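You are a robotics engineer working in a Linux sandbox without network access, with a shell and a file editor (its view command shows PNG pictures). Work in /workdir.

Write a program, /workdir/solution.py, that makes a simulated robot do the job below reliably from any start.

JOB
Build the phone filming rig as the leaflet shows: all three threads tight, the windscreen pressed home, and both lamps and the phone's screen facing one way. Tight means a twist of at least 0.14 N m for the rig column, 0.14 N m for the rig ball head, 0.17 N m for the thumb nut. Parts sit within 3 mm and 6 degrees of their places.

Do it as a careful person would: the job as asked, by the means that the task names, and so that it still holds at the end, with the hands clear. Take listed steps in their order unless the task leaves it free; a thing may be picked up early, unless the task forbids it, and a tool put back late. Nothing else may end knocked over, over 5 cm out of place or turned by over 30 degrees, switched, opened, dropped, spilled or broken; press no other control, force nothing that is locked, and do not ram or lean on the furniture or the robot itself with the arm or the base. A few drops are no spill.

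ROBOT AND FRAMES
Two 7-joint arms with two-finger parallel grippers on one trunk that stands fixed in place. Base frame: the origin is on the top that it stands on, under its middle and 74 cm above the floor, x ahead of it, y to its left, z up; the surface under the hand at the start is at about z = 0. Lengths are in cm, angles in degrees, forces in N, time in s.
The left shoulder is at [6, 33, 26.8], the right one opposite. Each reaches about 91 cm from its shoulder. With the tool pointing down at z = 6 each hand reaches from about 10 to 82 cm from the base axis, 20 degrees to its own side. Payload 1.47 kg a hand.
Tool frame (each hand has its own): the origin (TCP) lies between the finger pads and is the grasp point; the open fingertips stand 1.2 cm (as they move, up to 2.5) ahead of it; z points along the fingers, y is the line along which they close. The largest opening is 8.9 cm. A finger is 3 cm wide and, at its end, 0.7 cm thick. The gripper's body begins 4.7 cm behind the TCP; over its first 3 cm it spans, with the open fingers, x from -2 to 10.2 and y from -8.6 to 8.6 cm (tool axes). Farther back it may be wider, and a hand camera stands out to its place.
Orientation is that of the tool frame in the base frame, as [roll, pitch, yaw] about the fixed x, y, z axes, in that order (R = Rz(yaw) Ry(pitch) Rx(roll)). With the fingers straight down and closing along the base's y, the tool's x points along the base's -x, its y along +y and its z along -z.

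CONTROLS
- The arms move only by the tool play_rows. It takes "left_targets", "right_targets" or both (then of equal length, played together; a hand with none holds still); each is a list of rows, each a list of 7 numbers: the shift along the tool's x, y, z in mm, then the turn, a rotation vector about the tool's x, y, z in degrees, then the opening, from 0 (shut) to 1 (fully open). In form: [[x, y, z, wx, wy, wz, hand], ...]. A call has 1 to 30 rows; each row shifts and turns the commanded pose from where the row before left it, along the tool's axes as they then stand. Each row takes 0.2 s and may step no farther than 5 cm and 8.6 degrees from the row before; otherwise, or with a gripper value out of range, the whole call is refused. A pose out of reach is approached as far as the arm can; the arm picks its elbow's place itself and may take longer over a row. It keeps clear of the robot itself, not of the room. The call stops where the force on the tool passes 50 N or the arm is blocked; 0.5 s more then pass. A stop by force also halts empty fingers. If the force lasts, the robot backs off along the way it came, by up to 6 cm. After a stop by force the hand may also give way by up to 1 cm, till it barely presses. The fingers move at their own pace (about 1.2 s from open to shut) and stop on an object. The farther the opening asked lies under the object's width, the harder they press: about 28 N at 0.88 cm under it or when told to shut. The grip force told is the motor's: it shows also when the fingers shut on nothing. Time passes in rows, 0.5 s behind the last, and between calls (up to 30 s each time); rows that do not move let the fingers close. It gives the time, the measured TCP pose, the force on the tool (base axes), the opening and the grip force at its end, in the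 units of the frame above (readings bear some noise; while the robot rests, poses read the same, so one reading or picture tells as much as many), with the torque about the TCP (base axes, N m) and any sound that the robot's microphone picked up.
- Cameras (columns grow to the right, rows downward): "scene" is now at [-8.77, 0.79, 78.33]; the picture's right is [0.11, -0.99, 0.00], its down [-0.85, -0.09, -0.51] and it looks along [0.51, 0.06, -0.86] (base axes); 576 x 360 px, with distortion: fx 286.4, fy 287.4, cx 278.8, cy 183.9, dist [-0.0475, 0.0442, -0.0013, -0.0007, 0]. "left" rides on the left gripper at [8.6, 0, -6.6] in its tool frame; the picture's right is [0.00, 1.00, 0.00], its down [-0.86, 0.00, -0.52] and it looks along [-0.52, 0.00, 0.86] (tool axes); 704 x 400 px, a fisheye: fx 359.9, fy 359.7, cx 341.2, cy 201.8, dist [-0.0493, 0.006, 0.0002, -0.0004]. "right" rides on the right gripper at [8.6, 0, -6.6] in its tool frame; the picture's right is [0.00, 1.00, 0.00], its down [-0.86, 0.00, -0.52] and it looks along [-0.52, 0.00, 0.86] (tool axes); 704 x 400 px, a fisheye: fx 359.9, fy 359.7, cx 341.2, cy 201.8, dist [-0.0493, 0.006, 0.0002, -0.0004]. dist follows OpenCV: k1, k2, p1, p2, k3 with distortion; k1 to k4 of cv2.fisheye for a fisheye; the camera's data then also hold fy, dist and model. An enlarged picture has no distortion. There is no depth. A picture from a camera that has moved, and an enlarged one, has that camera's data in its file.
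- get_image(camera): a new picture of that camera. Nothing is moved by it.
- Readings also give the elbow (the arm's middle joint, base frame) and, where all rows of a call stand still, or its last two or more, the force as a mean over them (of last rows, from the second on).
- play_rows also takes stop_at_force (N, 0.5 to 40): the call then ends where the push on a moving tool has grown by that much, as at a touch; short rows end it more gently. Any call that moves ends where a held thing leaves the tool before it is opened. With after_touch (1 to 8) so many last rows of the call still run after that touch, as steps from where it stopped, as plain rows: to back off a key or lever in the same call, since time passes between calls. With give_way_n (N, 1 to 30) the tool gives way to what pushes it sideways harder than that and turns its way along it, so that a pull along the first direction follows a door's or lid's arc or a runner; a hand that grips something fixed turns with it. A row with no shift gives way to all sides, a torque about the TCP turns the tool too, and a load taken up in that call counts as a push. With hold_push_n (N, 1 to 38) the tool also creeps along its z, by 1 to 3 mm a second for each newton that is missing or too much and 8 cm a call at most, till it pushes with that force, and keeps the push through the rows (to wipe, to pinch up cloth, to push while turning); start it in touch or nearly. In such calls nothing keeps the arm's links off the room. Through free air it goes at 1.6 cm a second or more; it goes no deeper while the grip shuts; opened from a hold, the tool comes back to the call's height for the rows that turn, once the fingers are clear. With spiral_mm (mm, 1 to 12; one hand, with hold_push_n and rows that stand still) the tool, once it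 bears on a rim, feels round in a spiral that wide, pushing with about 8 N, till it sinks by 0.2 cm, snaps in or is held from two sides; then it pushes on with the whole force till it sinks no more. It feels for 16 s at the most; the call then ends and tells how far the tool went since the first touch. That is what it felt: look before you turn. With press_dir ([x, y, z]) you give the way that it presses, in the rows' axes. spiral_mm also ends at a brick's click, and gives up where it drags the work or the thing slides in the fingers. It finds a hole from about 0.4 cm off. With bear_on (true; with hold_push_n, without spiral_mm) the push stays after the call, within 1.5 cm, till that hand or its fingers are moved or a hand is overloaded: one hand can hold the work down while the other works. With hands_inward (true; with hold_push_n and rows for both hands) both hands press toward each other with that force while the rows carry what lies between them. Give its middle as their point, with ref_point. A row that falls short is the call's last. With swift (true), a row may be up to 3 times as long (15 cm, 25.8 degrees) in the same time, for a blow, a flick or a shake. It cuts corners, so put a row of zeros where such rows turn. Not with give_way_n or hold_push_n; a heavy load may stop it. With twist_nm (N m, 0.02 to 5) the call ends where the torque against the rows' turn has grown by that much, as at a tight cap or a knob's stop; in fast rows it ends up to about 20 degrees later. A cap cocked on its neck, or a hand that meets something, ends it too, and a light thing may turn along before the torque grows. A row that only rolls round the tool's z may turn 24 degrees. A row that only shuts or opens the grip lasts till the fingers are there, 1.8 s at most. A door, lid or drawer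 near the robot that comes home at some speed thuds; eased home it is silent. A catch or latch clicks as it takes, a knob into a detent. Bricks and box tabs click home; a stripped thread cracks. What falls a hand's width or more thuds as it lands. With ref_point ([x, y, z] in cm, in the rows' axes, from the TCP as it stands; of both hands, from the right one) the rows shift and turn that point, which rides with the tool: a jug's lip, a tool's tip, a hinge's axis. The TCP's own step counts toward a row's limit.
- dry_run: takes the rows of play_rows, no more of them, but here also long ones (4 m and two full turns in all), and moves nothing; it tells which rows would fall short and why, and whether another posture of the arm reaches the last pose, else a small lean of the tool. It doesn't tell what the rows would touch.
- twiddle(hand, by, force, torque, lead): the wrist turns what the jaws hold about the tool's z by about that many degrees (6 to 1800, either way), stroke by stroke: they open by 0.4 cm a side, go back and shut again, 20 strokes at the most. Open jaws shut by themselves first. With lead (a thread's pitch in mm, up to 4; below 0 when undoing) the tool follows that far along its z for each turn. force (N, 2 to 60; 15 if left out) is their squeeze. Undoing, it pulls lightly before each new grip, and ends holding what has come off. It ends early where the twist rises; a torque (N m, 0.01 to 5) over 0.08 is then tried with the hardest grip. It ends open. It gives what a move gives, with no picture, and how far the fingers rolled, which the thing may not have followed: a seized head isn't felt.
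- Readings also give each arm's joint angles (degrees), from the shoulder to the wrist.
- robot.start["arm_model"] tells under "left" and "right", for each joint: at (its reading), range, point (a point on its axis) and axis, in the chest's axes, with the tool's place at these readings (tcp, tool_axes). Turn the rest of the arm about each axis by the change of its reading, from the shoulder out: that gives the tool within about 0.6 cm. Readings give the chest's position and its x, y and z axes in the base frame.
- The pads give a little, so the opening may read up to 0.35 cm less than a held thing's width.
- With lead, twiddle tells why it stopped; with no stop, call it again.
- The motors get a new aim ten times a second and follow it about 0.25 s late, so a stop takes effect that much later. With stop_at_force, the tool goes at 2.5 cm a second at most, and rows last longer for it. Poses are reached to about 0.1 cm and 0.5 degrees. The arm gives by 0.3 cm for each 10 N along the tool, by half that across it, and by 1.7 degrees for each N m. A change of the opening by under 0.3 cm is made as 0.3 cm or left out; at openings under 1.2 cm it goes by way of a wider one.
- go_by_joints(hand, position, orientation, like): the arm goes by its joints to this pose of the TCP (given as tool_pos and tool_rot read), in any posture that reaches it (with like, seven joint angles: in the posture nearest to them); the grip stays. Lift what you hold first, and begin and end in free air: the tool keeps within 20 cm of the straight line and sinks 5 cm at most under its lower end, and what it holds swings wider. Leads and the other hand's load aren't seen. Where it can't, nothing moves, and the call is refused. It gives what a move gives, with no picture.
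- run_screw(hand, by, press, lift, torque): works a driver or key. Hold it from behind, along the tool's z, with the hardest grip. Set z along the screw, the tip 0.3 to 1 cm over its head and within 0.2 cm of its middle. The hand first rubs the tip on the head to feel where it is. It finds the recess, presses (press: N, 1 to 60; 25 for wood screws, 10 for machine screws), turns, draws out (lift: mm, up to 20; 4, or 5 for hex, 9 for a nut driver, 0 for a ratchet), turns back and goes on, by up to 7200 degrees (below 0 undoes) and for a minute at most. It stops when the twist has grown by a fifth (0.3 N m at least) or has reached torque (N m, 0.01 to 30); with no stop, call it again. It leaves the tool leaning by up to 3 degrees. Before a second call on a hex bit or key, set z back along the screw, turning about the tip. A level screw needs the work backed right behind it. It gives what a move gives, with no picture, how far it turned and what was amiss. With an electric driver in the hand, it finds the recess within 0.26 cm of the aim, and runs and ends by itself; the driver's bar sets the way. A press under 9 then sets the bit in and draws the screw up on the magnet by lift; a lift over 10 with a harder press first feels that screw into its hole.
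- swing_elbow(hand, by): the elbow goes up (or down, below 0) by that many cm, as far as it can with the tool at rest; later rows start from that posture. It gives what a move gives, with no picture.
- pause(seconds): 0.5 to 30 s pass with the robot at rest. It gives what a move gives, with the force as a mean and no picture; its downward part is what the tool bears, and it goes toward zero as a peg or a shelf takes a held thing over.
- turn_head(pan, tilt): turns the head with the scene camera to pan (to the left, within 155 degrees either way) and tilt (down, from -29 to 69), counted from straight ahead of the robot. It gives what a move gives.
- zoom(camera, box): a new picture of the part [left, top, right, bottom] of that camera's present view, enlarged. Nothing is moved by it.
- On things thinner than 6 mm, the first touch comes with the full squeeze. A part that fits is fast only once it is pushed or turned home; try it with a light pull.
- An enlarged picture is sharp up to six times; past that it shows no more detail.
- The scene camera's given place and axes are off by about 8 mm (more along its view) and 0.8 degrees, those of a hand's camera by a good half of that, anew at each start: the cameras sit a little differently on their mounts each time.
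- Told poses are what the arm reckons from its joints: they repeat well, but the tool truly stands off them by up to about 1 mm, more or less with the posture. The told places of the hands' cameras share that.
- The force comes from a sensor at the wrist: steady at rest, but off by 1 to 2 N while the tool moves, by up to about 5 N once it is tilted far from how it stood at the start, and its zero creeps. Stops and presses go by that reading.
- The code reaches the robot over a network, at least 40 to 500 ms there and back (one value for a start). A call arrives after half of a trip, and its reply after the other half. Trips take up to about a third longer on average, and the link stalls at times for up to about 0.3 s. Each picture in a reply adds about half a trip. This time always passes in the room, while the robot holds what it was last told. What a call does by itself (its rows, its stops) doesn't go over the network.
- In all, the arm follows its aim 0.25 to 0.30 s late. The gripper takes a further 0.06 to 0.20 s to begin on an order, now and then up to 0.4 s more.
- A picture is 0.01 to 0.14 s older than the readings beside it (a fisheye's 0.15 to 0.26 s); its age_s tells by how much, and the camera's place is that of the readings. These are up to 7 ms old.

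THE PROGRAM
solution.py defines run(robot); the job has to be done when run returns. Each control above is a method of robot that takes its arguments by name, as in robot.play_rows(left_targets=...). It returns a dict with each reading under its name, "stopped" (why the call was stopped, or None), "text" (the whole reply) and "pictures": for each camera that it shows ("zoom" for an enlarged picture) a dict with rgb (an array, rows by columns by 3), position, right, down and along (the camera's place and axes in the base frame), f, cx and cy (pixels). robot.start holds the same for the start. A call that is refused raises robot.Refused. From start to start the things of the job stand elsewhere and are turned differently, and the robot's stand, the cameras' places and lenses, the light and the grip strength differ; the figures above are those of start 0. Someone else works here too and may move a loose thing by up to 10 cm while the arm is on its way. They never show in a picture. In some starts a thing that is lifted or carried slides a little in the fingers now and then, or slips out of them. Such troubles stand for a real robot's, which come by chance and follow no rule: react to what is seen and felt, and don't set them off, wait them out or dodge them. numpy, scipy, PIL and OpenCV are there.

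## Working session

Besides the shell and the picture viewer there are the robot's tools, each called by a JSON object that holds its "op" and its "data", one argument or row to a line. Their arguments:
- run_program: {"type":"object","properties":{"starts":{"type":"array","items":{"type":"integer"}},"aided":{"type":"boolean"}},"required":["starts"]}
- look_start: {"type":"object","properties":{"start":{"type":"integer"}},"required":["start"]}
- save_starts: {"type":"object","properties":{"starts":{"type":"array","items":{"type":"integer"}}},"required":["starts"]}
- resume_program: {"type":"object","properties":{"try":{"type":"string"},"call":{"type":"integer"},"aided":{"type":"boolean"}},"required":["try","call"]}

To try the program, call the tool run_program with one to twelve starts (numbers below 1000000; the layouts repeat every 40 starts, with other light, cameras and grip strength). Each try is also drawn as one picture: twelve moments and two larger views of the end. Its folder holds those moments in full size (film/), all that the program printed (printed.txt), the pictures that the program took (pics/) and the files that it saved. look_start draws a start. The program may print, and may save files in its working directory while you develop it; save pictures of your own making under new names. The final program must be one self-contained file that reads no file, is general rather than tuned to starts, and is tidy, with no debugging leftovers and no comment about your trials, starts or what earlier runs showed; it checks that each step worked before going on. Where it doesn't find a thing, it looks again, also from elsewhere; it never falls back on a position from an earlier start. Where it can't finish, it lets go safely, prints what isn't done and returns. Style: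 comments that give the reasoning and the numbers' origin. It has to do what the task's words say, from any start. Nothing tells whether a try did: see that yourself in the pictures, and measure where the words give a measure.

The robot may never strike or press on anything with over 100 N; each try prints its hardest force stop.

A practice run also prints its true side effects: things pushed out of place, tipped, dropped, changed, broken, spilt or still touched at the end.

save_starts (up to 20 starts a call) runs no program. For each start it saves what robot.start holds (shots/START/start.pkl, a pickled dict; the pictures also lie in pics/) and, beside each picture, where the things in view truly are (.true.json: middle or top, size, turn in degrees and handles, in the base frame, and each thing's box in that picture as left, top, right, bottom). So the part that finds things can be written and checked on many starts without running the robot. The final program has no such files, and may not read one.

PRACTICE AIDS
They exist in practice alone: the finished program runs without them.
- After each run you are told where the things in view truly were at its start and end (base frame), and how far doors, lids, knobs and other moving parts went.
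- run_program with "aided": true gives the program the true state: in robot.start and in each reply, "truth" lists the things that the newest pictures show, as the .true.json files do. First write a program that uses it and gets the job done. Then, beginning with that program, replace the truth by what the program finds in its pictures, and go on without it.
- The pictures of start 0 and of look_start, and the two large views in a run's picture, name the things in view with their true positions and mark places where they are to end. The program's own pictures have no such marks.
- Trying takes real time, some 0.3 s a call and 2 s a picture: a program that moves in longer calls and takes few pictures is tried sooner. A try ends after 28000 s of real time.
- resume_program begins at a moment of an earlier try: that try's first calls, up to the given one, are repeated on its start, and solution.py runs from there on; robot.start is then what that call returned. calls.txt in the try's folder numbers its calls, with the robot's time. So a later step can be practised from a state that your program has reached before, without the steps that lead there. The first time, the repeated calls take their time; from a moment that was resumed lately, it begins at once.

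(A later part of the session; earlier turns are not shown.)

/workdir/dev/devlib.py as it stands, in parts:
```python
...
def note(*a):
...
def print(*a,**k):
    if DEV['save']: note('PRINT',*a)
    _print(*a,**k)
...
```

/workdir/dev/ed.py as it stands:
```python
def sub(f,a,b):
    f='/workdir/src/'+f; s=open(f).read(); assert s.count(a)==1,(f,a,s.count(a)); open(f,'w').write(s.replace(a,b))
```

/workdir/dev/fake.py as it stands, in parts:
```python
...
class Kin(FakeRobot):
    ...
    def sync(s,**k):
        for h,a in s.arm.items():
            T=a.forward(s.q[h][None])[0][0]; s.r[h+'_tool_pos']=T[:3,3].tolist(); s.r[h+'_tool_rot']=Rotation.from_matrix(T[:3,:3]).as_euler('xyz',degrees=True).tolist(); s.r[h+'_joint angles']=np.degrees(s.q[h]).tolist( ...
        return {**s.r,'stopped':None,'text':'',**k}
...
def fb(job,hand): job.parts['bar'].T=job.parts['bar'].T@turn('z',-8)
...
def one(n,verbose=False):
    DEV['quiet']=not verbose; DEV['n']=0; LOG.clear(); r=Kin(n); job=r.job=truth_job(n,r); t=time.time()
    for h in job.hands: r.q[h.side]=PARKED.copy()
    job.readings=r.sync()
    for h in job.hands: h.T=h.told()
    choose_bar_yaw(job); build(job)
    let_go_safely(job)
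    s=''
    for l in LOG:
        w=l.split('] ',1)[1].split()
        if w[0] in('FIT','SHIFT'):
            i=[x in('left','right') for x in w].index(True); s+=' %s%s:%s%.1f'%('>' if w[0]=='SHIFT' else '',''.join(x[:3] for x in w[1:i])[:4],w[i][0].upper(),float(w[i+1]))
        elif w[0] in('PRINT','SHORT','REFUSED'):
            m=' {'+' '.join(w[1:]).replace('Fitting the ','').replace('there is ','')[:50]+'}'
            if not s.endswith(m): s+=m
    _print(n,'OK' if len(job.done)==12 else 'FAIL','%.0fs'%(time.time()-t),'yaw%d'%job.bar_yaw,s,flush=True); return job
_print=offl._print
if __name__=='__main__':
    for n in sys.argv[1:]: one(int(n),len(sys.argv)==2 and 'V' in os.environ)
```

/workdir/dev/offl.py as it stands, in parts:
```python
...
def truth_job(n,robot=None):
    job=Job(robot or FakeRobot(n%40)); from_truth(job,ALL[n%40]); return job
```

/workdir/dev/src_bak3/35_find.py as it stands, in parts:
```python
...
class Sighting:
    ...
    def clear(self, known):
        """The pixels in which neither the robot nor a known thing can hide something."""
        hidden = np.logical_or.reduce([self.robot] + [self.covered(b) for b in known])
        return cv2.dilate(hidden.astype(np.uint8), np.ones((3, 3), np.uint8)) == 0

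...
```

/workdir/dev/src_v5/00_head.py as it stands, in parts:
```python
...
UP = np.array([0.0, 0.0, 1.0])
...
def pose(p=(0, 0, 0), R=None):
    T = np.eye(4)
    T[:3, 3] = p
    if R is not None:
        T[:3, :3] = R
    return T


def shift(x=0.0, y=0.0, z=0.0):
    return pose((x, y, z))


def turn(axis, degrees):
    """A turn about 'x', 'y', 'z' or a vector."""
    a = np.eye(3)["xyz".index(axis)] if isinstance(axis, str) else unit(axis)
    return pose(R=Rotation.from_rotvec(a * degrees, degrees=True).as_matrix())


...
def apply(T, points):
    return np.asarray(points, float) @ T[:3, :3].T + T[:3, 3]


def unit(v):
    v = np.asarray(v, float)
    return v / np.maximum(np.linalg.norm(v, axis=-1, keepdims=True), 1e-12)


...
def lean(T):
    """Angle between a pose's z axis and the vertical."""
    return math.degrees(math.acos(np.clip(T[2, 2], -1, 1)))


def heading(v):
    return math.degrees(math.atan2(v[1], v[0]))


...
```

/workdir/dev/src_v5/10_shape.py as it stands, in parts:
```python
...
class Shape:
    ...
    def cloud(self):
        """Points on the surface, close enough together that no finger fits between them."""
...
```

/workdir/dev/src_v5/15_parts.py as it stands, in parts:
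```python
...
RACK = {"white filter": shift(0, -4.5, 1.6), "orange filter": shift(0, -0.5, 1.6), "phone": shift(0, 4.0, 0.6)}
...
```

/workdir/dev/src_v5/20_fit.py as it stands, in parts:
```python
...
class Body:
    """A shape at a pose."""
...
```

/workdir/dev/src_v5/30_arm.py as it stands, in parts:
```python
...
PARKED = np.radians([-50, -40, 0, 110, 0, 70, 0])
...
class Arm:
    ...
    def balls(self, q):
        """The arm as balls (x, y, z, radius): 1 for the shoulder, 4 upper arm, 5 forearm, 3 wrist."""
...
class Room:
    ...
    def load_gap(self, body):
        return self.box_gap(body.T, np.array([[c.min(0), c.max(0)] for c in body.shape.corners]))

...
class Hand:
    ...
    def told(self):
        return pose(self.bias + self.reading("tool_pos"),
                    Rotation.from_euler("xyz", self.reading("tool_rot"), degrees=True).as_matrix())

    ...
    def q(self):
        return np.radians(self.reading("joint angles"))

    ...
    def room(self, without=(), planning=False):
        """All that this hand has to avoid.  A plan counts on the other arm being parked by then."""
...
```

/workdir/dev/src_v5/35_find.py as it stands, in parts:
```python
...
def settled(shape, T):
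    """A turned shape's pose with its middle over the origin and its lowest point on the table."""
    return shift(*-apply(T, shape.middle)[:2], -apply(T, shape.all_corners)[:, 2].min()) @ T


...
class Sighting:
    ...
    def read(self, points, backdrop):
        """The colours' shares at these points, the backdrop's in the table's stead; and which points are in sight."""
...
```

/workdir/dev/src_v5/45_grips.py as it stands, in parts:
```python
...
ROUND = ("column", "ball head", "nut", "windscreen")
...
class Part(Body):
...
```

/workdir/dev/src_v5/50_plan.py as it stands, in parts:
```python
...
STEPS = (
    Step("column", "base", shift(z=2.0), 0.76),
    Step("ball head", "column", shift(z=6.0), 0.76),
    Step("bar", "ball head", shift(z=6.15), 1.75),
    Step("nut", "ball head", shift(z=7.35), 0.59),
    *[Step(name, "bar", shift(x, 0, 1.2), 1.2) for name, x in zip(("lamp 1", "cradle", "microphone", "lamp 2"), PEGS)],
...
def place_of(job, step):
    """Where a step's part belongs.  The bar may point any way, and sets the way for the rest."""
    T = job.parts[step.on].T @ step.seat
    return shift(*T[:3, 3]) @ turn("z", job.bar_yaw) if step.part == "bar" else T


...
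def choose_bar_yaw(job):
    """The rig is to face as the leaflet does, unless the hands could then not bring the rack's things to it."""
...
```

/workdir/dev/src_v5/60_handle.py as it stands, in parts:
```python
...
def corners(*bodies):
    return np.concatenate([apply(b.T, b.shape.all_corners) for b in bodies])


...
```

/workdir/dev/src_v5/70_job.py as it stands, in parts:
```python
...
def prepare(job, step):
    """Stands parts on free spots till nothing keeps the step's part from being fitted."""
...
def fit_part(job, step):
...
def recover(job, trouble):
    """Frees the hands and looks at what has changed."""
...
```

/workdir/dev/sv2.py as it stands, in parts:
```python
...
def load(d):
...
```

View /workdir/dev/v.png

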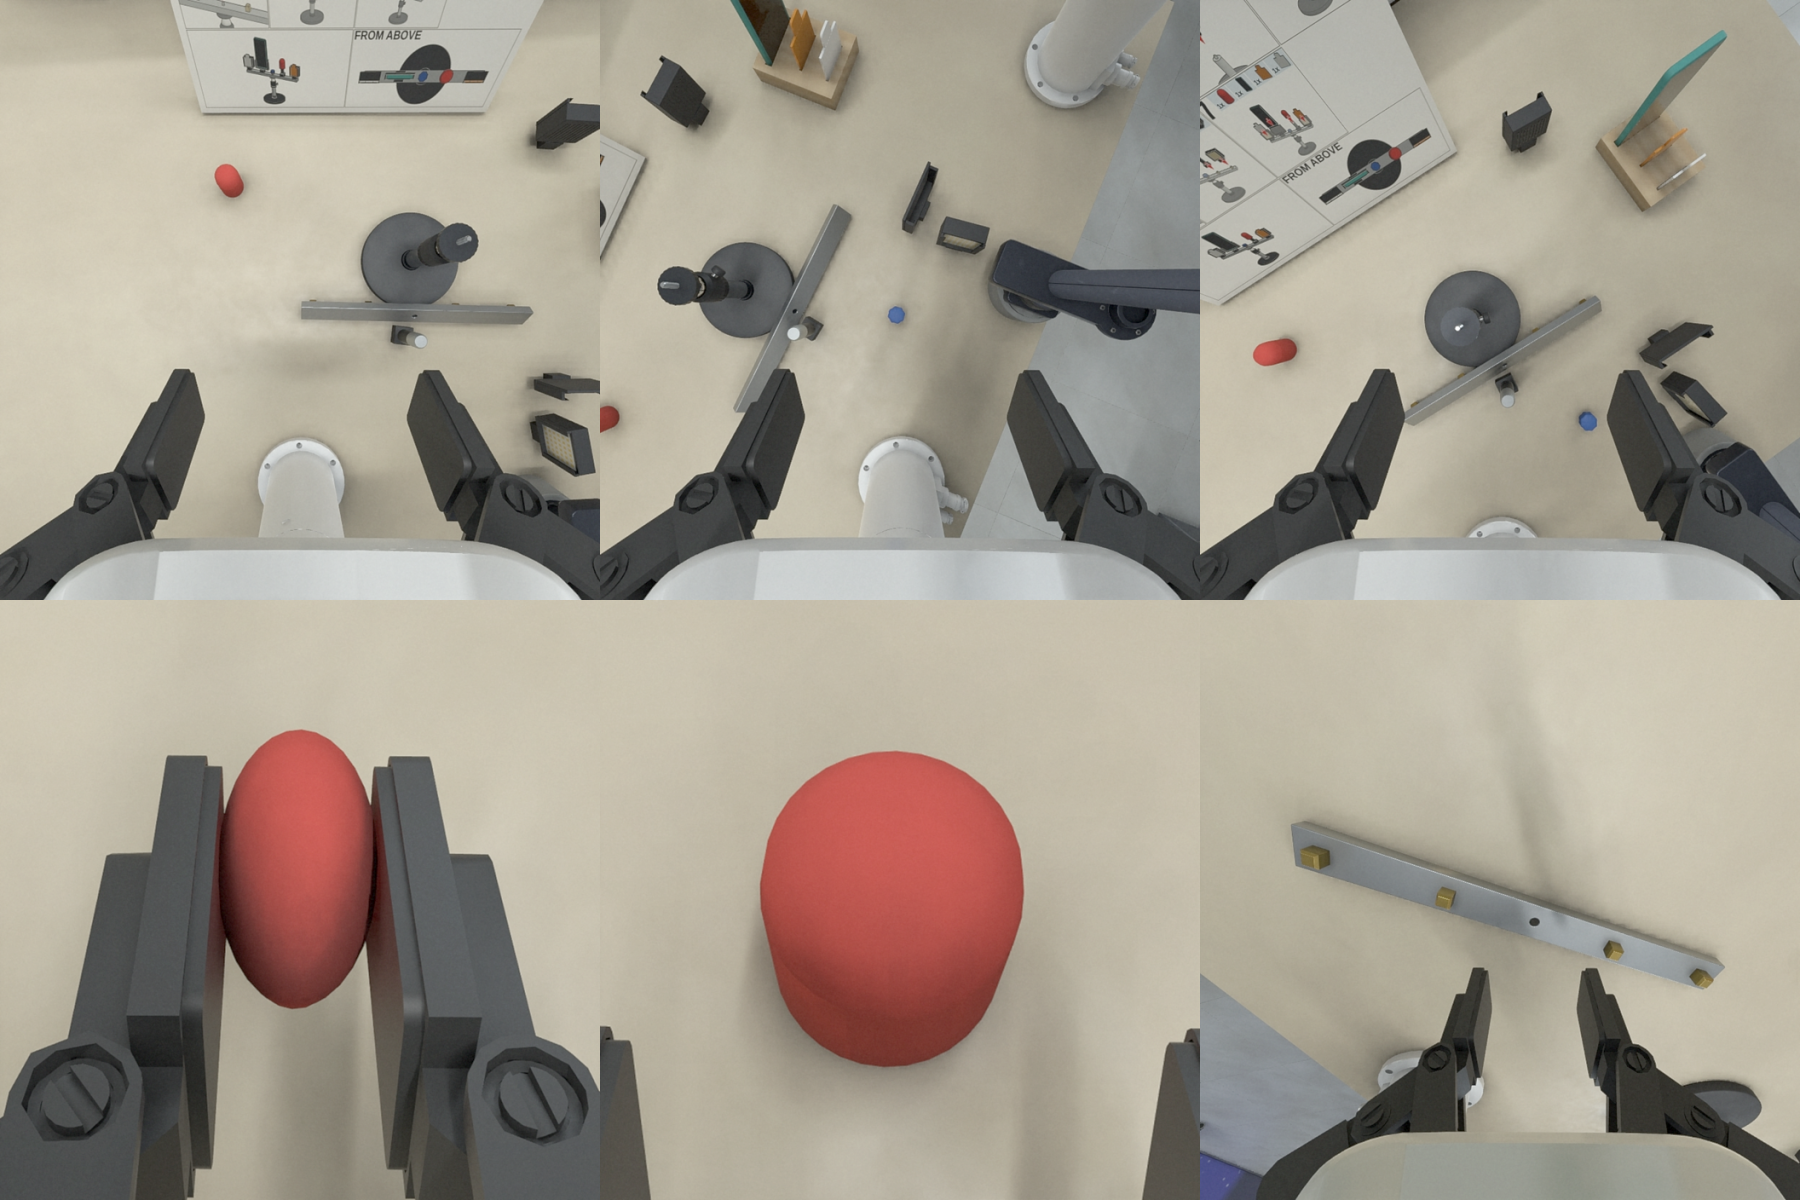

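```bash
cd /workdir && nproc && cat src/10_shape.py | sed -n 1,101p && cat > dev/t70.py <<'EOF'
"""t70.py layouts part... : fake drops at the stand, in each rest pose"""
from fake import *
def setup(n,name):
    DEV['n']=0; LOG.clear(); r=Kin(n); job=r.job=truth_job(n,r)
    for h in job.hands: r.q[h.side]=PARKED.copy()
    job.readings=r.sync()
    for h in job.hands: h.T=h.told()
    choose_bar_yaw(job); step=[s for s in STEPS if s.part==name][0]
    for s in STEPS[:STEPS.index(step)+1]:
        if s.part=='bar':
            for later in STEPS[3:]: prepare(job,later)
        if s is step: break
        p=job.parts[s.part]; p.T=place_of(job,s); p.on=job.parts[s.on]; job.done.append(s.part)
        if s.part=='nut': fb(job,None)
    return job,step
def summary():
    s=''
    for l in LOG:
        w=l.split('] ',1)[1].split()
        if w[0] in('FIT','SHIFT'):
            i=[x in('left','right') for x in w].index(True); s+=' %s%s:%s%.1f'%('>' if w[0]=='SHIFT' else '',''.join(x[:3] for x in w[1:i])[:4],w[i][0].upper(),float(w[i+1]))
        elif w[0] in('PRINT','SHORT','REFUSED'):
            m=' {'+' '.join(w[1:]).replace('Fitting the ','').replace('there is ','')[:60]+'}'
            if not s.endswith(m): s+=m
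    return s
def carry(job,step,tries=3):
    for i in range(tries):
        try: fit_part(job,step); return True
        except Trouble as t:
            note('PRINT',str(t)); recover(job,t)
            if 'no hand' in str(t) and not any('SHIFT' in l for l in LOG[-6:]): return False
    return False
def lower_onto(job,p,T):
    """tips a part about the level line across the way to the base till it rests on the rim and the table"""
    base=job.parts['base']; room=job.hands[0].room(without=[p],planning=True); room.balls=room.balls[:0]
    c=apply(T,p.shape.centroid); d=(c-base.T[:3,3])*[1,1,0]; best=None
    axes=[np.cross(UP,unit(d))] if p.kind!='bar' else [np.cross(UP,T[:3,0])]
    for a in np.arange(-45,46,1.5):
        R=pose(c,Rotation.from_rotvec(axes[0]*np.radians(a)).as_matrix())@shift(*-c)@T
        cl=apply(R,p.shape.cloud()); r=np.linalg.norm(cl[:,:2]-base.T[:2,3],axis=1); floor=np.where(r<6.65,1.6,np.where(r<7,1.6-(r-6.65),0))
        R=shift(z=(floor-cl[:,2]).max())@R; z=apply(R,p.shape.centroid)[2]
        if best is None or z<best[0]: best=(z,R)
    return best[1] if room.load_gap(Body(p.shape,shift(z=.15)@best[1]))>0 else None
def drop(n,name,k,seed,verbose=False,run=True):
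    DEV['quiet']=True; job,step=setup(n,name); DEV['quiet']=not verbose; LOG.clear(); t=time.time()
    p=job.parts[name]; rng=np.random.default_rng(seed*100+n); room=job.hands[0].room(without=[p],planning=True); base=job.parts['base']
    rests=p.rests[1:] if name in RACK else p.rests
    rest=rests[k%len(rests)]; mode=seed%2
    for i in range(2000):
        T=turn('z',rng.uniform(0,360))@rest; T=shift(*(base.T[:2,3]+rng.normal(0,7,2)-apply(T,p.shape.centroid)[:2]))@T
        cl=apply(T,p.shape.cloud()); r=np.linalg.norm(cl[:,:2]-base.T[:2,3],axis=1).min()
        if mode==0 and 7.05<r<9 and room.load_gap(Body(p.shape,T))>0.02: break
        if mode==1 and 1.6<r<6.5:
            T=lower_onto(job,p,T)
            if T is not None: p.askew=True; break
    p.T=T
    if not run: return job,step
    ok=carry(job,step); d=np.linalg.norm((apply(T,p.shape.centroid)-base.T[:3,3])[:2])
    offl._print(n,name,k,seed,('beside','on')[mode],'up',T[2,:3].round(1),'d%.1f'%d,'OK' if ok else 'FAIL','%.0fs'%(time.time()-t),summary(),flush=True)
def ffs(hand,grip): pass
offl.feel_for_support=ffs
if __name__=='__main__':
    for n in sys.argv[1].split(','):
        for name in sys.argv[2:]:
            for k in range(int(os.environ.get('K',4))):
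                for m in (0,1): drop(int(n),name,k,2*(k+int(os.environ.get("SEED",0)))+m)
EOF
cd dev && time timeout 550 python t70.py 39 bar
```

```text
2


# ---------------------------------------------------------------- solid models

def box(x, y, z, bevel=0.0):
    """Corners of a box.  Each extent is (low, high) or a half width; edges may be bevelled."""
    lo, hi = np.array([e if np.ndim(e) else (-e, e) for e in (x, y, z)], float).T
    signs = np.array(list(itertools.product((-1, 1), repeat=3)))
    inner = (lo + hi) / 2 + signs * ((hi - lo) / 2 - bevel)
    if not bevel:
        return inner
    ways = unit([w for w in itertools.product((0, 1), repeat=3) if 0 < sum(w) < 3])
    return np.concatenate([inner + signs * w * bevel for w in ways])


def lathe(*profile, sides=32):
    """Corners of a body of revolution about z, from (z, radius) pairs."""
    a = np.arange(sides) * 2 * np.pi / sides
    grow = 2 / (1 + np.cos(np.pi / sides))  # the polygon then has the circle's mean radius
    return np.concatenate([np.c_[r * grow * np.cos(a), r * grow * np.sin(a), np.full(sides, z)]
                           for z, r in profile])


class Shape:
    """A union of convex pieces, each given as (colour, corners) and right to within `accuracy`.

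    An `unseen` piece is only an obstacle.
    """

    def __init__(self, *pieces, unseen=None, accuracy=0.03):
        self.accuracy = accuracy
        self.colours = [colour for colour, _ in pieces]
        self.corners = [np.asarray(c, float) for _, c in pieces]
        self.all_corners = np.concatenate(self.corners)
        self.planes, self.balls, self.triangles, volumes = [], [], [], []
        ends, faces, owner = [], [], []
        for k, c in enumerate(self.corners):
            hull = ConvexHull(c)
            self.planes.append(np.unique(hull.equations.round(5), axis=0))
            middle = (c.min(0) + c.max(0)) / 2
            self.balls.append((middle, np.linalg.norm(c - middle, axis=1).max()))
            self.triangles.append(c[hull.simplices])
            volumes.append(hull.volume)
            for v in range(3):
                other = hull.neighbors[:, v]
                bent = (hull.equations[:, :3] * hull.equations[other, :3]).sum(1) < 0.99999
                keep = bent & (np.arange(len(other)) < other)
                ends.append(c[np.delete(hull.simplices, v, 1)[keep]])
                faces.append(np.stack([hull.equations[keep], hull.equations[other[keep]]], 1))
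                owner.append(np.full(keep.sum(), k))
        self.ends, self.faces, self.owner = map(np.concatenate, (ends, faces, owner))
        if unseen is not None:
            self.triangles.append(unseen[ConvexHull(unseen).simplices])
        self.sharp = (self.faces[:, 0, :3] * self.faces[:, 1, :3]).sum(1) < 0.5
        self.middle = (self.all_corners.min(0) + self.all_corners.max(0)) / 2
        self.centroid = np.average([middle for middle, _ in self.balls], 0, volumes)
        self.radius = np.linalg.norm(self.all_corners - self.middle, axis=1).max()
        self._cloud = None

    def cloud(self):
        """Points on the surface, close enough together that no finger fits between them."""
        if self._cloud is None:
            gap = 0.5 if self.radius < 20 else 1.5
            points = []
            for a, b, c in np.concatenate(self.triangles):
                n = int(max(np.linalg.norm(b - a), np.linalg.norm(c - a)) / gap) + 1
                i, j = np.nonzero(np.add.outer(np.arange(n + 1), np.arange(n + 1)) <= n)
                points.append(a + np.outer(i / n, b - a) + np.outer(j / n, c - a))
            points = np.concatenate([self.all_corners] + points)
            self._cloud = points[np.unique((points / gap).round(), axis=0, return_index=True)[1]]
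        return self._cloud

    def contour(self, eye, gap, creases):
        """Points, directions and pieces of the edges that an eye would see on each piece alone."""
        front = self.faces[..., :3] @ eye + self.faces[..., 3] > 0
        rim = front[:, 0] != front[:, 1]
        use = rim | (front.all(1) & self.sharp & creases)
        a, b = self.ends[use, 0], self.ends[use, 1]
        seen = np.linalg.norm(np.cross(b - a, unit(a - eye)), axis=1)
        total = np.concatenate([[0], np.cumsum(seen)])
        at = np.arange(gap / 2, total[-1], gap)
        k = np.searchsorted(total, at) - 1
        points = a[k] + (b - a)[k] * ((at - total[k]) / seen[k])[:, None]
        return points, unit(b - a)[k], self.owner[use][k], rim[use][k]

    def cast(self, eye, rays):
        """How far each ray runs to the shape (inf for a miss), and which piece it meets."""
        depth, piece = np.full(len(rays), np.inf), np.full(len(rays), -1)
        for k, (planes, (middle, radius)) in enumerate(zip(self.planes, self.balls)):
            to = middle - eye
            near = np.nonzero(to @ to - np.maximum(rays @ to, 0) ** 2 < radius ** 2)[0]
            if not len(near):
                continue
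            slope = rays[near] @ planes[:, :3].T
            slope[abs(slope) < 1e-12] = 1e-12
            t = -(planes[:, :3] @ eye + planes[:, 3]) / slope
            enter = np.where(slope < 0, t, -np.inf).max(1)
            leave = np.where(slope < 0, np.inf, t).min(1)
            hit = (enter < leave) & (enter > 0) & (enter < depth[near] - 1e-4)
            depth[near[hit]], piece[near[hit]] = enter[hit], k
        return depth, piece
39 bar 0 0 beside up [0. 0. 1.] d10.4 OK 4s  bar:R4.1
39 bar 0 1 on up [-0.1  0.   1. ] d10.3 OK 4s  bar:R2.1
39 bar 1 2 beside up [ 0. -1.  0.] d9.0 FAIL 4s  >bar:L8.5 {no hand can bring the bar to its place}
39 bar 1 3 on up [ 0. -1.  0.] d4.2 FAIL 7s  >bar:L10.7 {no hand can bring the bar to its place}
39 bar 2 4 beside up [-1.  0.  0.] d9.4 FAIL 9s  >bar:R9.1 {no hand can bring the bar to its place}
39 bar 2 5 on up [-1.  0.  0.] d6.3 FAIL 6s  >bar:R9.7 {no hand can bring the bar to its place}
39 bar 3 6 beside up [ 0.  -0.8 -0.6] d10.2 FAIL 4s  >bar:L8.6 {no hand can bring the bar to its place}
39 bar 3 7 on up [-0.  -0.8 -0.6] d4.0 FAIL 53s  >bar:R3.2 {drag 45.00} >bar:L13.9 {no hand can bring the bar to its place}
real	4m2.174s
user	4m1.987s
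sys	0m0.232s
```

```bash
cd /workdir/dev && python - <<'EOF'
from ed import sub
sub('t70.py','''def setup(n,name):
    DEV['n']=0; LOG.clear(); r=Kin(n); job=r.job=truth_job(n,r)
    for h in job.hands: r.q[h.side]=PARKED.copy()
    job.readings=r.sync()
    for h in job.hands: h.T=h.told()
    choose_bar_yaw(job); step=[s for s in STEPS if s.part==name][0]
    for s in STEPS[:STEPS.index(step)+1]:
        if s.part=='bar':
            for later in STEPS[3:]: prepare(job,later)
        if s is step: break
''','''def la(job,where):
    p=job.parts['bar']
    if p.lost:
        a=lean(p.T); sg=math.copysign(1,p.T[2,1]); to=0 if a<60 else 90 if a<110 else 130
        p.T=settled(p.shape,shift(*p.T[:2,3])@turn('z',heading(p.T[:3,0]))@turn('x',sg*to)); p.T=shift(z=-corners(p)[:,2].min())@p.T; p.lost=False
offl.look_again=la
def setup(n,name):
    DEV['n']=0; LOG.clear(); r=Kin(n); job=r.job=truth_job(n,r)
    def park():
        for h in job.hands: r.q[h.side]=PARKED.copy()
        job.readings=r.sync()
        for h in job.hands: h.T=h.told()
    park(); step=[s for s in STEPS if s.part==name][0]; f=f'/tmp/setup{n}.pkl'
    if not os.path.exists(f):
        choose_bar_yaw(job); first={k:p.T for k,p in job.parts.items()}
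        for s in STEPS[:2]: p=job.parts[s.part]; p.T=place_of(job,s); p.on=job.parts[s.on]
        for later in STEPS[3:]: prepare(job,later)
        pickle.dump((job.bar_yaw,first,{k:p.T for k,p in job.parts.items()}),open(f,'wb'))
        return setup(n,name)
    job.bar_yaw,*poses=pickle.load(open(f,'rb'))
    for k,T in poses[STEPS.index(step)>1].items(): job.parts[k].T=T
    for s in STEPS:
        if s is step: break
''')
EOF
cat ed.py; sed -n 1,99p ../src/00_head.py | grep -n "def " ; grep -n "def rests" -A32 ../src/35_find.py; grep -n "def settled" -A12 ../src/*.py
```

```text
def sub(f,a,b):
    f='/workdir/src/'+f; s=open(f).read(); assert s.count(a)==1,(f,a,s.count(a)); open(f,'w').write(s.replace(a,b))
26:def pose(p=(0, 0, 0), R=None):
34:def shift(x=0.0, y=0.0, z=0.0):
38:def turn(axis, degrees):
44:def inv(T):
48:def apply(T, points):
52:def unit(v):
57:def twist_pose(v):
62:def pose_twist(T):
66:def apart(A, B):
72:def lean(T):
77:def heading(v):
81:def wrap(degrees, period=360.0):
85:def upright(T):
93:def on_table(T):
48:def rests(shape, spins):
49-    """The poses in which a shape can lie on the table, but for its yaw.  The upright one is first."""
50-    planes, found = ConvexHull(shape.all_corners).equations, []
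51-    for down in (-UP, [0, 1, 0], [0, -1, 0], [1, 0, 0], [-1, 0, 0], [0, 1, 1], [0, -1, 1], UP):
52-        for _ in range(3):  # it settles on the face of its hull that lies under its centroid
53-            slope = np.maximum(planes[:, :3] @ down, 1e-9)
54-            down = planes[(-(planes[:, :3] @ shape.centroid + planes[:, 3]) / slope).argmin(), :3]
55-        if all((spin[:3, :3] @ down) @ -T[2, :3] < 0.95 for T in found for spin in spins):
56-            found.append(settled(shape, pose(R=Rotation.align_vectors([-UP], [down])[0].as_matrix())))
57-    return found
58-
59-
60-class Sighting:
61-    """A wide view, with how well each pixel suits each colour, and which pixels show the robot."""
62-
63-    STRIDE = 6  # masks are made on every sixth pixel
64-
65-    def __init__(self, view, table, balls):
66-        self.view = view
67-        measures = colour_measures(view.smooth) - table[:, None, None]
68-        self.suits = np.empty(measures.shape[1:] + (len(COLOURS),), np.uint8)
69-        for i, ranges in enumerate(COLOURS.values()):
70-            inside = [np.minimum(m - low, high - m) / soft
71-                      for m, (low, high), soft in zip(measures, ranges, (0.2, 0.025, 0.03))]
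72-            self.suits[..., i] = 255 * np.clip(0.5 + np.minimum.reduce(inside), 0, 1)
73-        self.uv = np.stack(np.meshgrid(*[np.arange(0.0, n, self.STRIDE) for n in view.size]), -1)
74-        self.casts = {}
75-        to = balls[:, :3] - view.eye
76-        along = view.rays(self.uv) @ to.T
77-        self.robot = (((to ** 2).sum(1) - np.maximum(along, 0) ** 2 < balls[:, 3] ** 2).any(-1)
78-                      | np.isfinite(self.cast(view.gripper)[0]))
79-
80-    def cast(self, body):
../src/35_find.py:43:def settled(shape, T):
../src/35_find.py-44-    """A turned shape's pose with its middle over the origin and its lowest point on the table."""
../src/35_find.py-45-    return shift(*-apply(T, shape.middle)[:2], -apply(T, shape.all_corners)[:, 2].min()) @ T
../src/35_find.py-46-
../src/35_find.py-47-
../src/35_find.py-48-def rests(shape, spins):
../src/35_find.py-49-    """The poses in which a shape can lie on the table, but for its yaw.  The upright one is first."""
../src/35_find.py-50-    planes, found = ConvexHull(shape.all_corners).equations, []
../src/35_find.py-51-    for down in (-UP, [0, 1, 0], [0, -1, 0], [1, 0, 0], [-1, 0, 0], [0, 1, 1], [0, -1, 1], UP):
../src/35_find.py-52-        for _ in range(3):  # it settles on the face of its hull that lies under its centroid
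../src/35_find.py-53-            slope = np.maximum(planes[:, :3] @ down, 1e-9)
../src/35_find.py-54-            down = planes[(-(planes[:, :3] @ shape.centroid + planes[:, 3]) / slope).argmin(), :3]
../src/35_find.py-55-        if all((spin[:3, :3] @ down) @ -T[2, :3] < 0.95 for T in found for spin in spins):Traceback (most recent call last):
  File "<stdin>", line 2, in <module>
  File "/workdir/dev/ed.py", line 2, in sub
    f='/workdir/src/'+f; s=open(f).read(); assert s.count(a)==1,(f,a,s.count(a)); open(f,'w').write(s.replace(a,b))
                           ~~~~^^^
FileNotFoundError: [Errno 2] No such file or directory: '/workdir/src/t70.py'
```

```bash
cd /workdir/dev && python - <<'EOF'
s=open('t70.py').read()
a=s[s.index('def setup'):s.index("        p=job.parts[s.part]; p.T=place_of(job,s); p.on=job.parts[s.on]; job.done")]
b='''def la(job,where):
    p=job.parts['bar']
    if p.lost:
        a=lean(p.T); sg=math.copysign(1,p.T[2,1]); to=0 if a<60 else 90 if a<110 else 130
        p.T=shift(*p.T[:2,3])@turn('z',heading(p.T[:3,0]))@settled(p.shape,turn('x',sg*to)); p.lost=False
offl.look_again=la
def setup(n,name):
    DEV['n']=0; LOG.clear(); r=Kin(n); job=r.job=truth_job(n,r)
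    for h in job.hands: r.q[h.side]=PARKED.copy()
    job.readings=r.sync()
    for h in job.hands: h.T=h.told()
    step=[s for s in STEPS if s.part==name][0]; f=f'/tmp/setup{n}.pkl'
    if not os.path.exists(f):
        choose_bar_yaw(job); first={k:p.T for k,p in job.parts.items()}
        for s in STEPS[:2]: p=job.parts[s.part]; p.T=place_of(job,s); p.on=job.parts[s.on]
        for later in STEPS[3:]: prepare(job,later)
        pickle.dump((job.bar_yaw,first,{k:p.T for k,p in job.parts.items()}),open(f,'wb'))
        return setup(n,name)
    job.bar_yaw,*poses=pickle.load(open(f,'rb'))
    for k,T in poses[STEPS.index(step)>1].items(): job.parts[k].T=T
    for s in STEPS:
        if s is step: break
'''
s=s.replace(a,b)
s=s.replace("rests=p.rests[1:] if name in RACK else p.rests","rests=[T for T in p.rests[name in RACK:] if abs(T[2,0])<.9 or p.kind in ROUND+('microphone','lamp')]")
open('t70.py','w').write(s)
EOF
python -c "
from t70 import *
for n in ['bar','column','ball head','nut','lamp 1','cradle','microphone','windscreen','phone','white filter']:
    p=Part(n); print(n,[T[2,:3].round(1).tolist() for T in p.rests])
for l in LOG: offl._print(l)
" 2>&1 | tail -12
(timeout 560 python t70.py 39,1,8 bar > /tmp/a1.txt 2>&1 &) ; timeout 560 python t70.py 15,22,27 bar > /tmp/a2.txt 2>&1; sleep 5; cat /tmp/a1.txt /tmp/a2.txt
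```

```text
bar [[0.0, 0.0, 1.0], [0.0, -1.0, 0.0], [-1.0, 0.0, 0.0], [0.0, -0.8, -0.6], [-0.0, 0.0, -1.0]]
column [[0.0, 0.0, 1.0], [0.1, -1.0, -0.0], [-0.0, 0.0, -1.0]]
ball head [[0.0, 0.0, 1.0], [-0.1, -1.0, 0.0], [-0.0, 0.0, -1.0]]
nut [[0.0, 0.0, 1.0], [0.1, -1.0, 0.0], [-0.0, 0.0, -1.0]]
lamp 1 [[0.0, 0.0, 1.0], [0.0, -1.0, -0.0], [0.0, 1.0, 0.0], [-1.0, 0.0, 0.0], [1.0, 0.0, 0.0], [-0.0, 0.0, -1.0]]
cradle [[0.0, 0.0, 1.0], [0.0, -1.0, -0.1], [0.0, 1.0, -0.1], [-1.0, 0.0, 0.0], [1.0, 0.0, 0.0]]
microphone [[0.0, 0.0, 1.0], [0.0, -1.0, -0.1], [-0.0, 0.0, -1.0]]
windscreen [[0.0, 0.0, 1.0], [0.1, -1.0, 0.0], [-0.0, 0.0, -1.0]]
phone [[0.0, 0.0, 1.0], [0.0, -1.0, 0.0], [0.0, 1.0, 0.0], [-1.0, 0.0, 0.0], [1.0, 0.0, 0.0]]
white filter [[0.0, 0.0, 1.0], [0.0, -1.0, 0.0], [-1.0, 0.0, 0.0]]
39 bar 0 0 beside up [0. 0. 1.] d10.4 OK 4s  bar:R4.1
39 bar 0 1 on up [-0.1  0.   1. ] d10.3 OK 3s  bar:R2.1
39 bar 1 2 beside up [ 0. -1.  0.] d9.0 OK 5s  >bar:L8.5 bar:L1.7
39 bar 1 3 on up [ 0. -1.  0.] d4.2 OK 7s  >bar:L10.7 bar:L1.8
39 bar 2 4 beside up [ 0.  -0.8 -0.6] d14.5 OK 4s  >bar:L9.8 bar:L1.7
39 bar 2 5 on up [ 0.1 -0.8 -0.6] d10.9 OK 35s  >mic:L12.9 >bar:L11.8 bar:R1.2
39 bar 3 6 beside up [-0.  0. -1.] d10.2 OK 6s  >bar:R12.3 >bar:L8.1 bar:L1.7
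39 bar 3 7 on up [-0.1  0.  -1. ] d6.0 FAIL 72s  {no hand can bring the bar to its place}
1 bar 0 0 beside up [0. 0. 1.] d11.5 OK 9s  bar:L2.4
1 bar 0 1 on up [0. 0. 1.] d3.4 OK 30s  >bar:L5.9 {drag 60.00} bar:L1.4
1 bar 1 2 beside up [ 0. -1.  0.] d9.2 OK 7s  >bar:L8.3 bar:R1.9
1 bar 1 3 on up [-0.1 -1.   0. ] d7.1 OK 6s  >bar:L8.9 bar:R2.5
1 bar 2 4 beside up [ 0.  -0.8 -0.6] d12.1 OK 5s  >bar:L11.2 bar:R1.9
1 bar 2 5 on up [ 0.1 -0.8 -0.6] d9.7 OK 10s  >bar:L10.4 bar:R1.9
1 bar 3 6 beside up [-0.  0. -1.] d16.9 OK 31s  >bar:L16.0 >bar:R11.1 bar:R2.7
1 bar 3 7 on up [ 0.1  0.  -1. ] d7.2 OK 32s  >bar:R12.5 >bar:L8.5 bar:R2.0
15 bar 0 0 beside up [0. 0. 1.] d10.0 OK 4s  bar:L2.9
15 bar 0 1 on up [0. 0. 1.] d3.7 FAIL 35s  {no hand can bring the bar to its place}
15 bar 1 2 beside up [ 0. -1.  0.] d10.0 OK 5s  >bar:R6.4 bar:L1.4
15 bar 1 3 on up [ 0.1 -1.   0. ] d15.7 OK 8s  >bar:L8.1 bar:L1.4
15 bar 2 4 beside up [ 0.  -0.8 -0.6] d15.3 OK 5s  >bar:R8.0 bar:L1.4
15 bar 2 5 on up [-0.1 -0.8 -0.6] d14.8 OK 17s  >bar:R9.6 bar:L1.3
15 bar 3 6 beside up [-0.  0. -1.] d11.9 OK 10s  >bar:L13.3 >bar:R12.2 bar:L2.1
15 bar 3 7 on up [ 0.1  0.  -1. ] d3.2 FAIL 66s  {no hand can bring the bar to its place}
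22 bar 0 0 beside up [0. 0. 1.] d9.3 OK 7s  >bar:R5.1 bar:L1.2
22 bar 0 1 on up [0. 0. 1.] d7.2 OK 4s  bar:R3.8
22 bar 1 2 beside up [ 0. -1.  0.] d10.8 OK 5s  >bar:L5.5 bar:L1.2
22 bar 1 3 on up [ 0. -1.  0.] d5.4 OK 5s  >bar:L9.9 bar:L1.2
22 bar 2 4 beside up [ 0.  -0.8 -0.6] d9.2 OK 14s  >bar:L0.8 {drag 0.00} >bar:L10.3 bar:L1.5
22 bar 2 5 on up [ 0.1 -0.8 -0.6] d10.5 OK 7s  >bar:R8.7 bar:L1.2
22 bar 3 6 beside up [-0.  0. -1.] d9.1 OK 10s  >bar:R13.8 >bar:R9.5 bar:L1.2
22 bar 3 7 on up [-0.1  0.  -1. ] d5.5 OK 14s  >bar:R15.8 >bar:R11.3 bar:L1.2
27 bar 0 0 beside up [0. 0. 1.] d9.0 OK 24s  >bar:L1.9 {drag 30.00} bar:R1.3
27 bar 0 1 on up [0.1 0.  1. ] d13.2 OK 3s  bar:R1.3
27 bar 1 2 beside up [ 0. -1.  0.] d8.7 OK 5s  >bar:L8.4 bar:R1.3
27 bar 1 3 on up [ 0. -1.  0.] d4.5 OK 7s  >bar:R10.3 bar:R1.2
27 bar 2 4 beside up [ 0.  -0.8 -0.6] d15.2 OK 5s  >bar:L9.8 bar:R1.2
27 bar 2 5 on up [-0.1 -0.8 -0.6] d16.8 OK 6s  >bar:L8.0 bar:R1.4
27 bar 3 6 beside up [-0.  0. -1.] d11.3 OK 8s  >bar:R11.2 >bar:L9.8 bar:R1.4
27 bar 3 7 on up [ 0.1  0.  -1. ] d10.6 OK 7s  >bar:R13.3 >bar:L11.6 bar:R1.4
```

```bash
cd /workdir/dev && (K=3 nohup python t70.py 39,1,8,15 column "ball head" nut microphone windscreen > /tmp/b1.txt 2>&1 &) ; (K=3 nohup python t70.py 39,1,8,15 "lamp 1" cradle phone "white filter" > /tmp/b2.txt 2>&1 &) ; cd ..; bash dev/build.sh dev/devlib.py; cat dev/build.sh; cat dev/ck.sh dev/ck.py dev/ck2.py | head -40; grep -h "width" runs/04[0-6]*/log.txt | head -5; grep -h -A3 "FIT bar" runs/04[0-6]*/log.txt | head
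```

```text
#!/bin/bash
# usage: build.sh [extra files appended]
cd /workdir; cat src/*.py "$@" > solution.py; cat src/*.py > dev/S.py
#!/bin/bash
# ck.sh checkpoint.pkl -> dev/blob.py
python3 -c "
import sys,base64,zlib,pickle
b=open('$1','rb').read(); print('call',pickle.loads(b)['n'])
open('/workdir/dev/blob.py','w').write('BLOB=%r\n'%base64.b64encode(zlib.compress(b)))"
"""ck.py ck.pkl... -> dev/blob.py ; prints the call to resume at"""
import sys,base64,zlib,pickle,os
B={}
for f in sys.argv[1:]:
    b=open(f,'rb').read(); d=pickle.loads(b); t=d['readings']['t']; B[t]=base64.b64encode(zlib.compress(b))
    C=[l.split() for l in open(os.path.dirname(f)+'/calls.txt') if l[0].isdigit()]
    print(f,'call',[c[0] for c in C if abs(float(c[1])-t)<.06],'n',d['n'],t)
open('/workdir/dev/blob.py','w').write('BLOBS=%r\n'%B+'''def resume(robot):
    return restore(robot,BLOBS[min(BLOBS,key=lambda t:abs(t-robot.start['t']))])
''')
"""ck2.py run:ck:n:lost ... -> dev/blob.py ; resume just after call n, with a part lost"""
import sys,base64,zlib,pickle,os,glob
B={}
for a in sys.argv[1:]:
    run,ck,n,lost=a.split(':'); D='/workdir/runs/'+run; d=pickle.load(open(f'{D}/ck_{ck}.pkl','rb')); n=int(n)
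    p=pickle.load(open([f for f in sorted(glob.glob(D+'/p[0-9]*.pkl')) if int(f[-8:-4])<=n][-1],'rb'))
    for k,(T,on,l) in d['parts'].items(): d['parts'][k]=(p['parts'].get(k,T),on,k not in p['parts'] or k==lost)
    t=float([l for l in open(D+'/log.txt') if l.startswith(f'[{n} ')][0].split()[1][:-1]); d['n']=n
    C=[l.split() for l in open(D+'/calls.txt') if l[0].isdigit()]; print(a,t,[c for c in C if abs(float(c[1])-t)<=.6])
    B[t]=base64.b64encode(zlib.compress(pickle.dumps(d)))
open('/workdir/dev/blob.py','w').write('BLOBS=%r\n'%B+'''def resume(robot):
    job=restore(robot,BLOBS[min(BLOBS,key=lambda t:abs(t-robot.start['t']))]); job.call('pause',seconds=.5)
    for h in job.hands: h.T=h.told(); h.opening=h.width/FULL_WIDTH
    return job
''')
[126 237] width 2.41 24.70 [-0.2 -0.6 0.3]
[151 276] width 2.41 24.70 [ 0.3 -0.1 0.4]
[180 328] width 2.41 25.20 [ 0.1 -0.6 0.2]
[389 679] width 3.97 25.20 [ 0.3 -0.3 0.6]
[420 736] width 3.97 24.30 [0.3 0.7 0.6]
[565 1091] FIT bar left 1.30 2.80 [[ 12. 13. 0. 139. -0. 28. -83.] [ 50. 7. -0. 118. 0. 54. -40.]]
[571 1103] measure bar 1 q0.86 n244 [-0.01 -0.07 0.01 0.05 -0.4 -0.18] 0.86
[574 1108] measure bar 2 q0.89 n539 [ 0. 0.01 -0.04 -0.12 -0.22 0.17] 0.89
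[578 1114] width 2.81 24.80 [ 0.1 -0.7 0.9]
--
[511 1061] FIT bar left 1.26 2.80 [[ 0. 10. -0. 144. 0. 26. -19.] [ 55. 2. -0. 125. 0. 53. -36.]]
[517 1073] measure bar 1 q0.92 n248 [-0.01 -0.08 0.15 0.25 -0.04 -0.12] 0.92
[520 1078] measure bar 2 q0.94 n426 [ 0.01 -0.01 -0.01 0.19 -0.06 0.01] 0.96
[524 1083] width 2.80 20.30 [ 0.3 -0.1 -1. ]
--
```

{"op": "run_program", "data": {
  "starts": [6039]
}}

```text
start 6039: the program ran to its end; ended at 1685 s after 1003 calls; force stops 0; side effects: none; picture: runs/052_start6039/film.png
truly, at the start (base frame, cm): cross bar middle [25.2, 51.6, 1.2], turned -38.0 degrees; video lamp middle [54.5, -6.1, 3.4], turned 83.0 degrees; white lamp filter middle [37.0, -19.0, 4.8], turned -90.0 degrees; video lamp middle [11.5, -2.6, 3.4], turned -173.0 degrees; orange lamp filter middle [41.0, -19.0, 4.8], turned -90.0 degrees; phone cradle middle [18.5, -5.0, 3.5], turned -92.0 degrees; teal phone middle [45.5, -19.0, 8.0], turned -90.0 degrees; rig microphone middle [26.7, 17.2, 3.8], turned -10.0 degrees; rig column middle [49.8, 7.0, 1.2], turned -57.0 degrees; rig ball head middle [38.7, 28.8, 1.9], turned 48.0 degrees; thumb nut middle [15.7, 10.6, 1.1], turned -171.0 degrees; foam windscreen middle [23.3, 3.1, 1.7], turned -167.0 degrees; weighted rig base middle [37.5, 15.5, 1.4], turned -90.0 degrees; leaflet middle [69.5, 23.3, 13.3], turned -93.0 degrees
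truly, at the end (base frame, cm): cross bar middle [37.5, 15.4, 15.3], turned -101.0 degrees; video lamp middle [34.6, 1.2, 18.7], turned -101.0 degrees; white lamp filter middle [39.1, 29.8, 20.5], turned -101.0 degrees; video lamp middle [40.1, 29.6, 18.6], turned -101.0 degrees; orange lamp filter middle [33.5, 1.5, 20.5], turned -101.0 degrees; phone cradle middle [38.7, 21.7, 18.8], turned -101.0 degrees; teal phone middle [38.6, 21.7, 24.9], turned -101.0 degrees; rig microphone middle [36.3, 9.1, 19.1], turned -11.0 degrees; rig column middle [37.5, 15.4, 5.4], turned 172.0 degrees; rig ball head middle [37.6, 15.9, 12.0], turned 77.0 degrees; thumb nut middle [37.5, 15.5, 16.4], turned 150.0 degrees; foam windscreen middle [36.3, 9.1, 22.2], turned 1.0 degrees
The column is tight at 0.21 N m.
Fitting the ball head: the ball head's thread doesn't catch.
While recovering: the ball head slipped.
The ball head is tight at 0.24 N m.
The nut is tight at 0.28 N m.
Fitting the white filter: the white filter slipped.
The rig is built.
```

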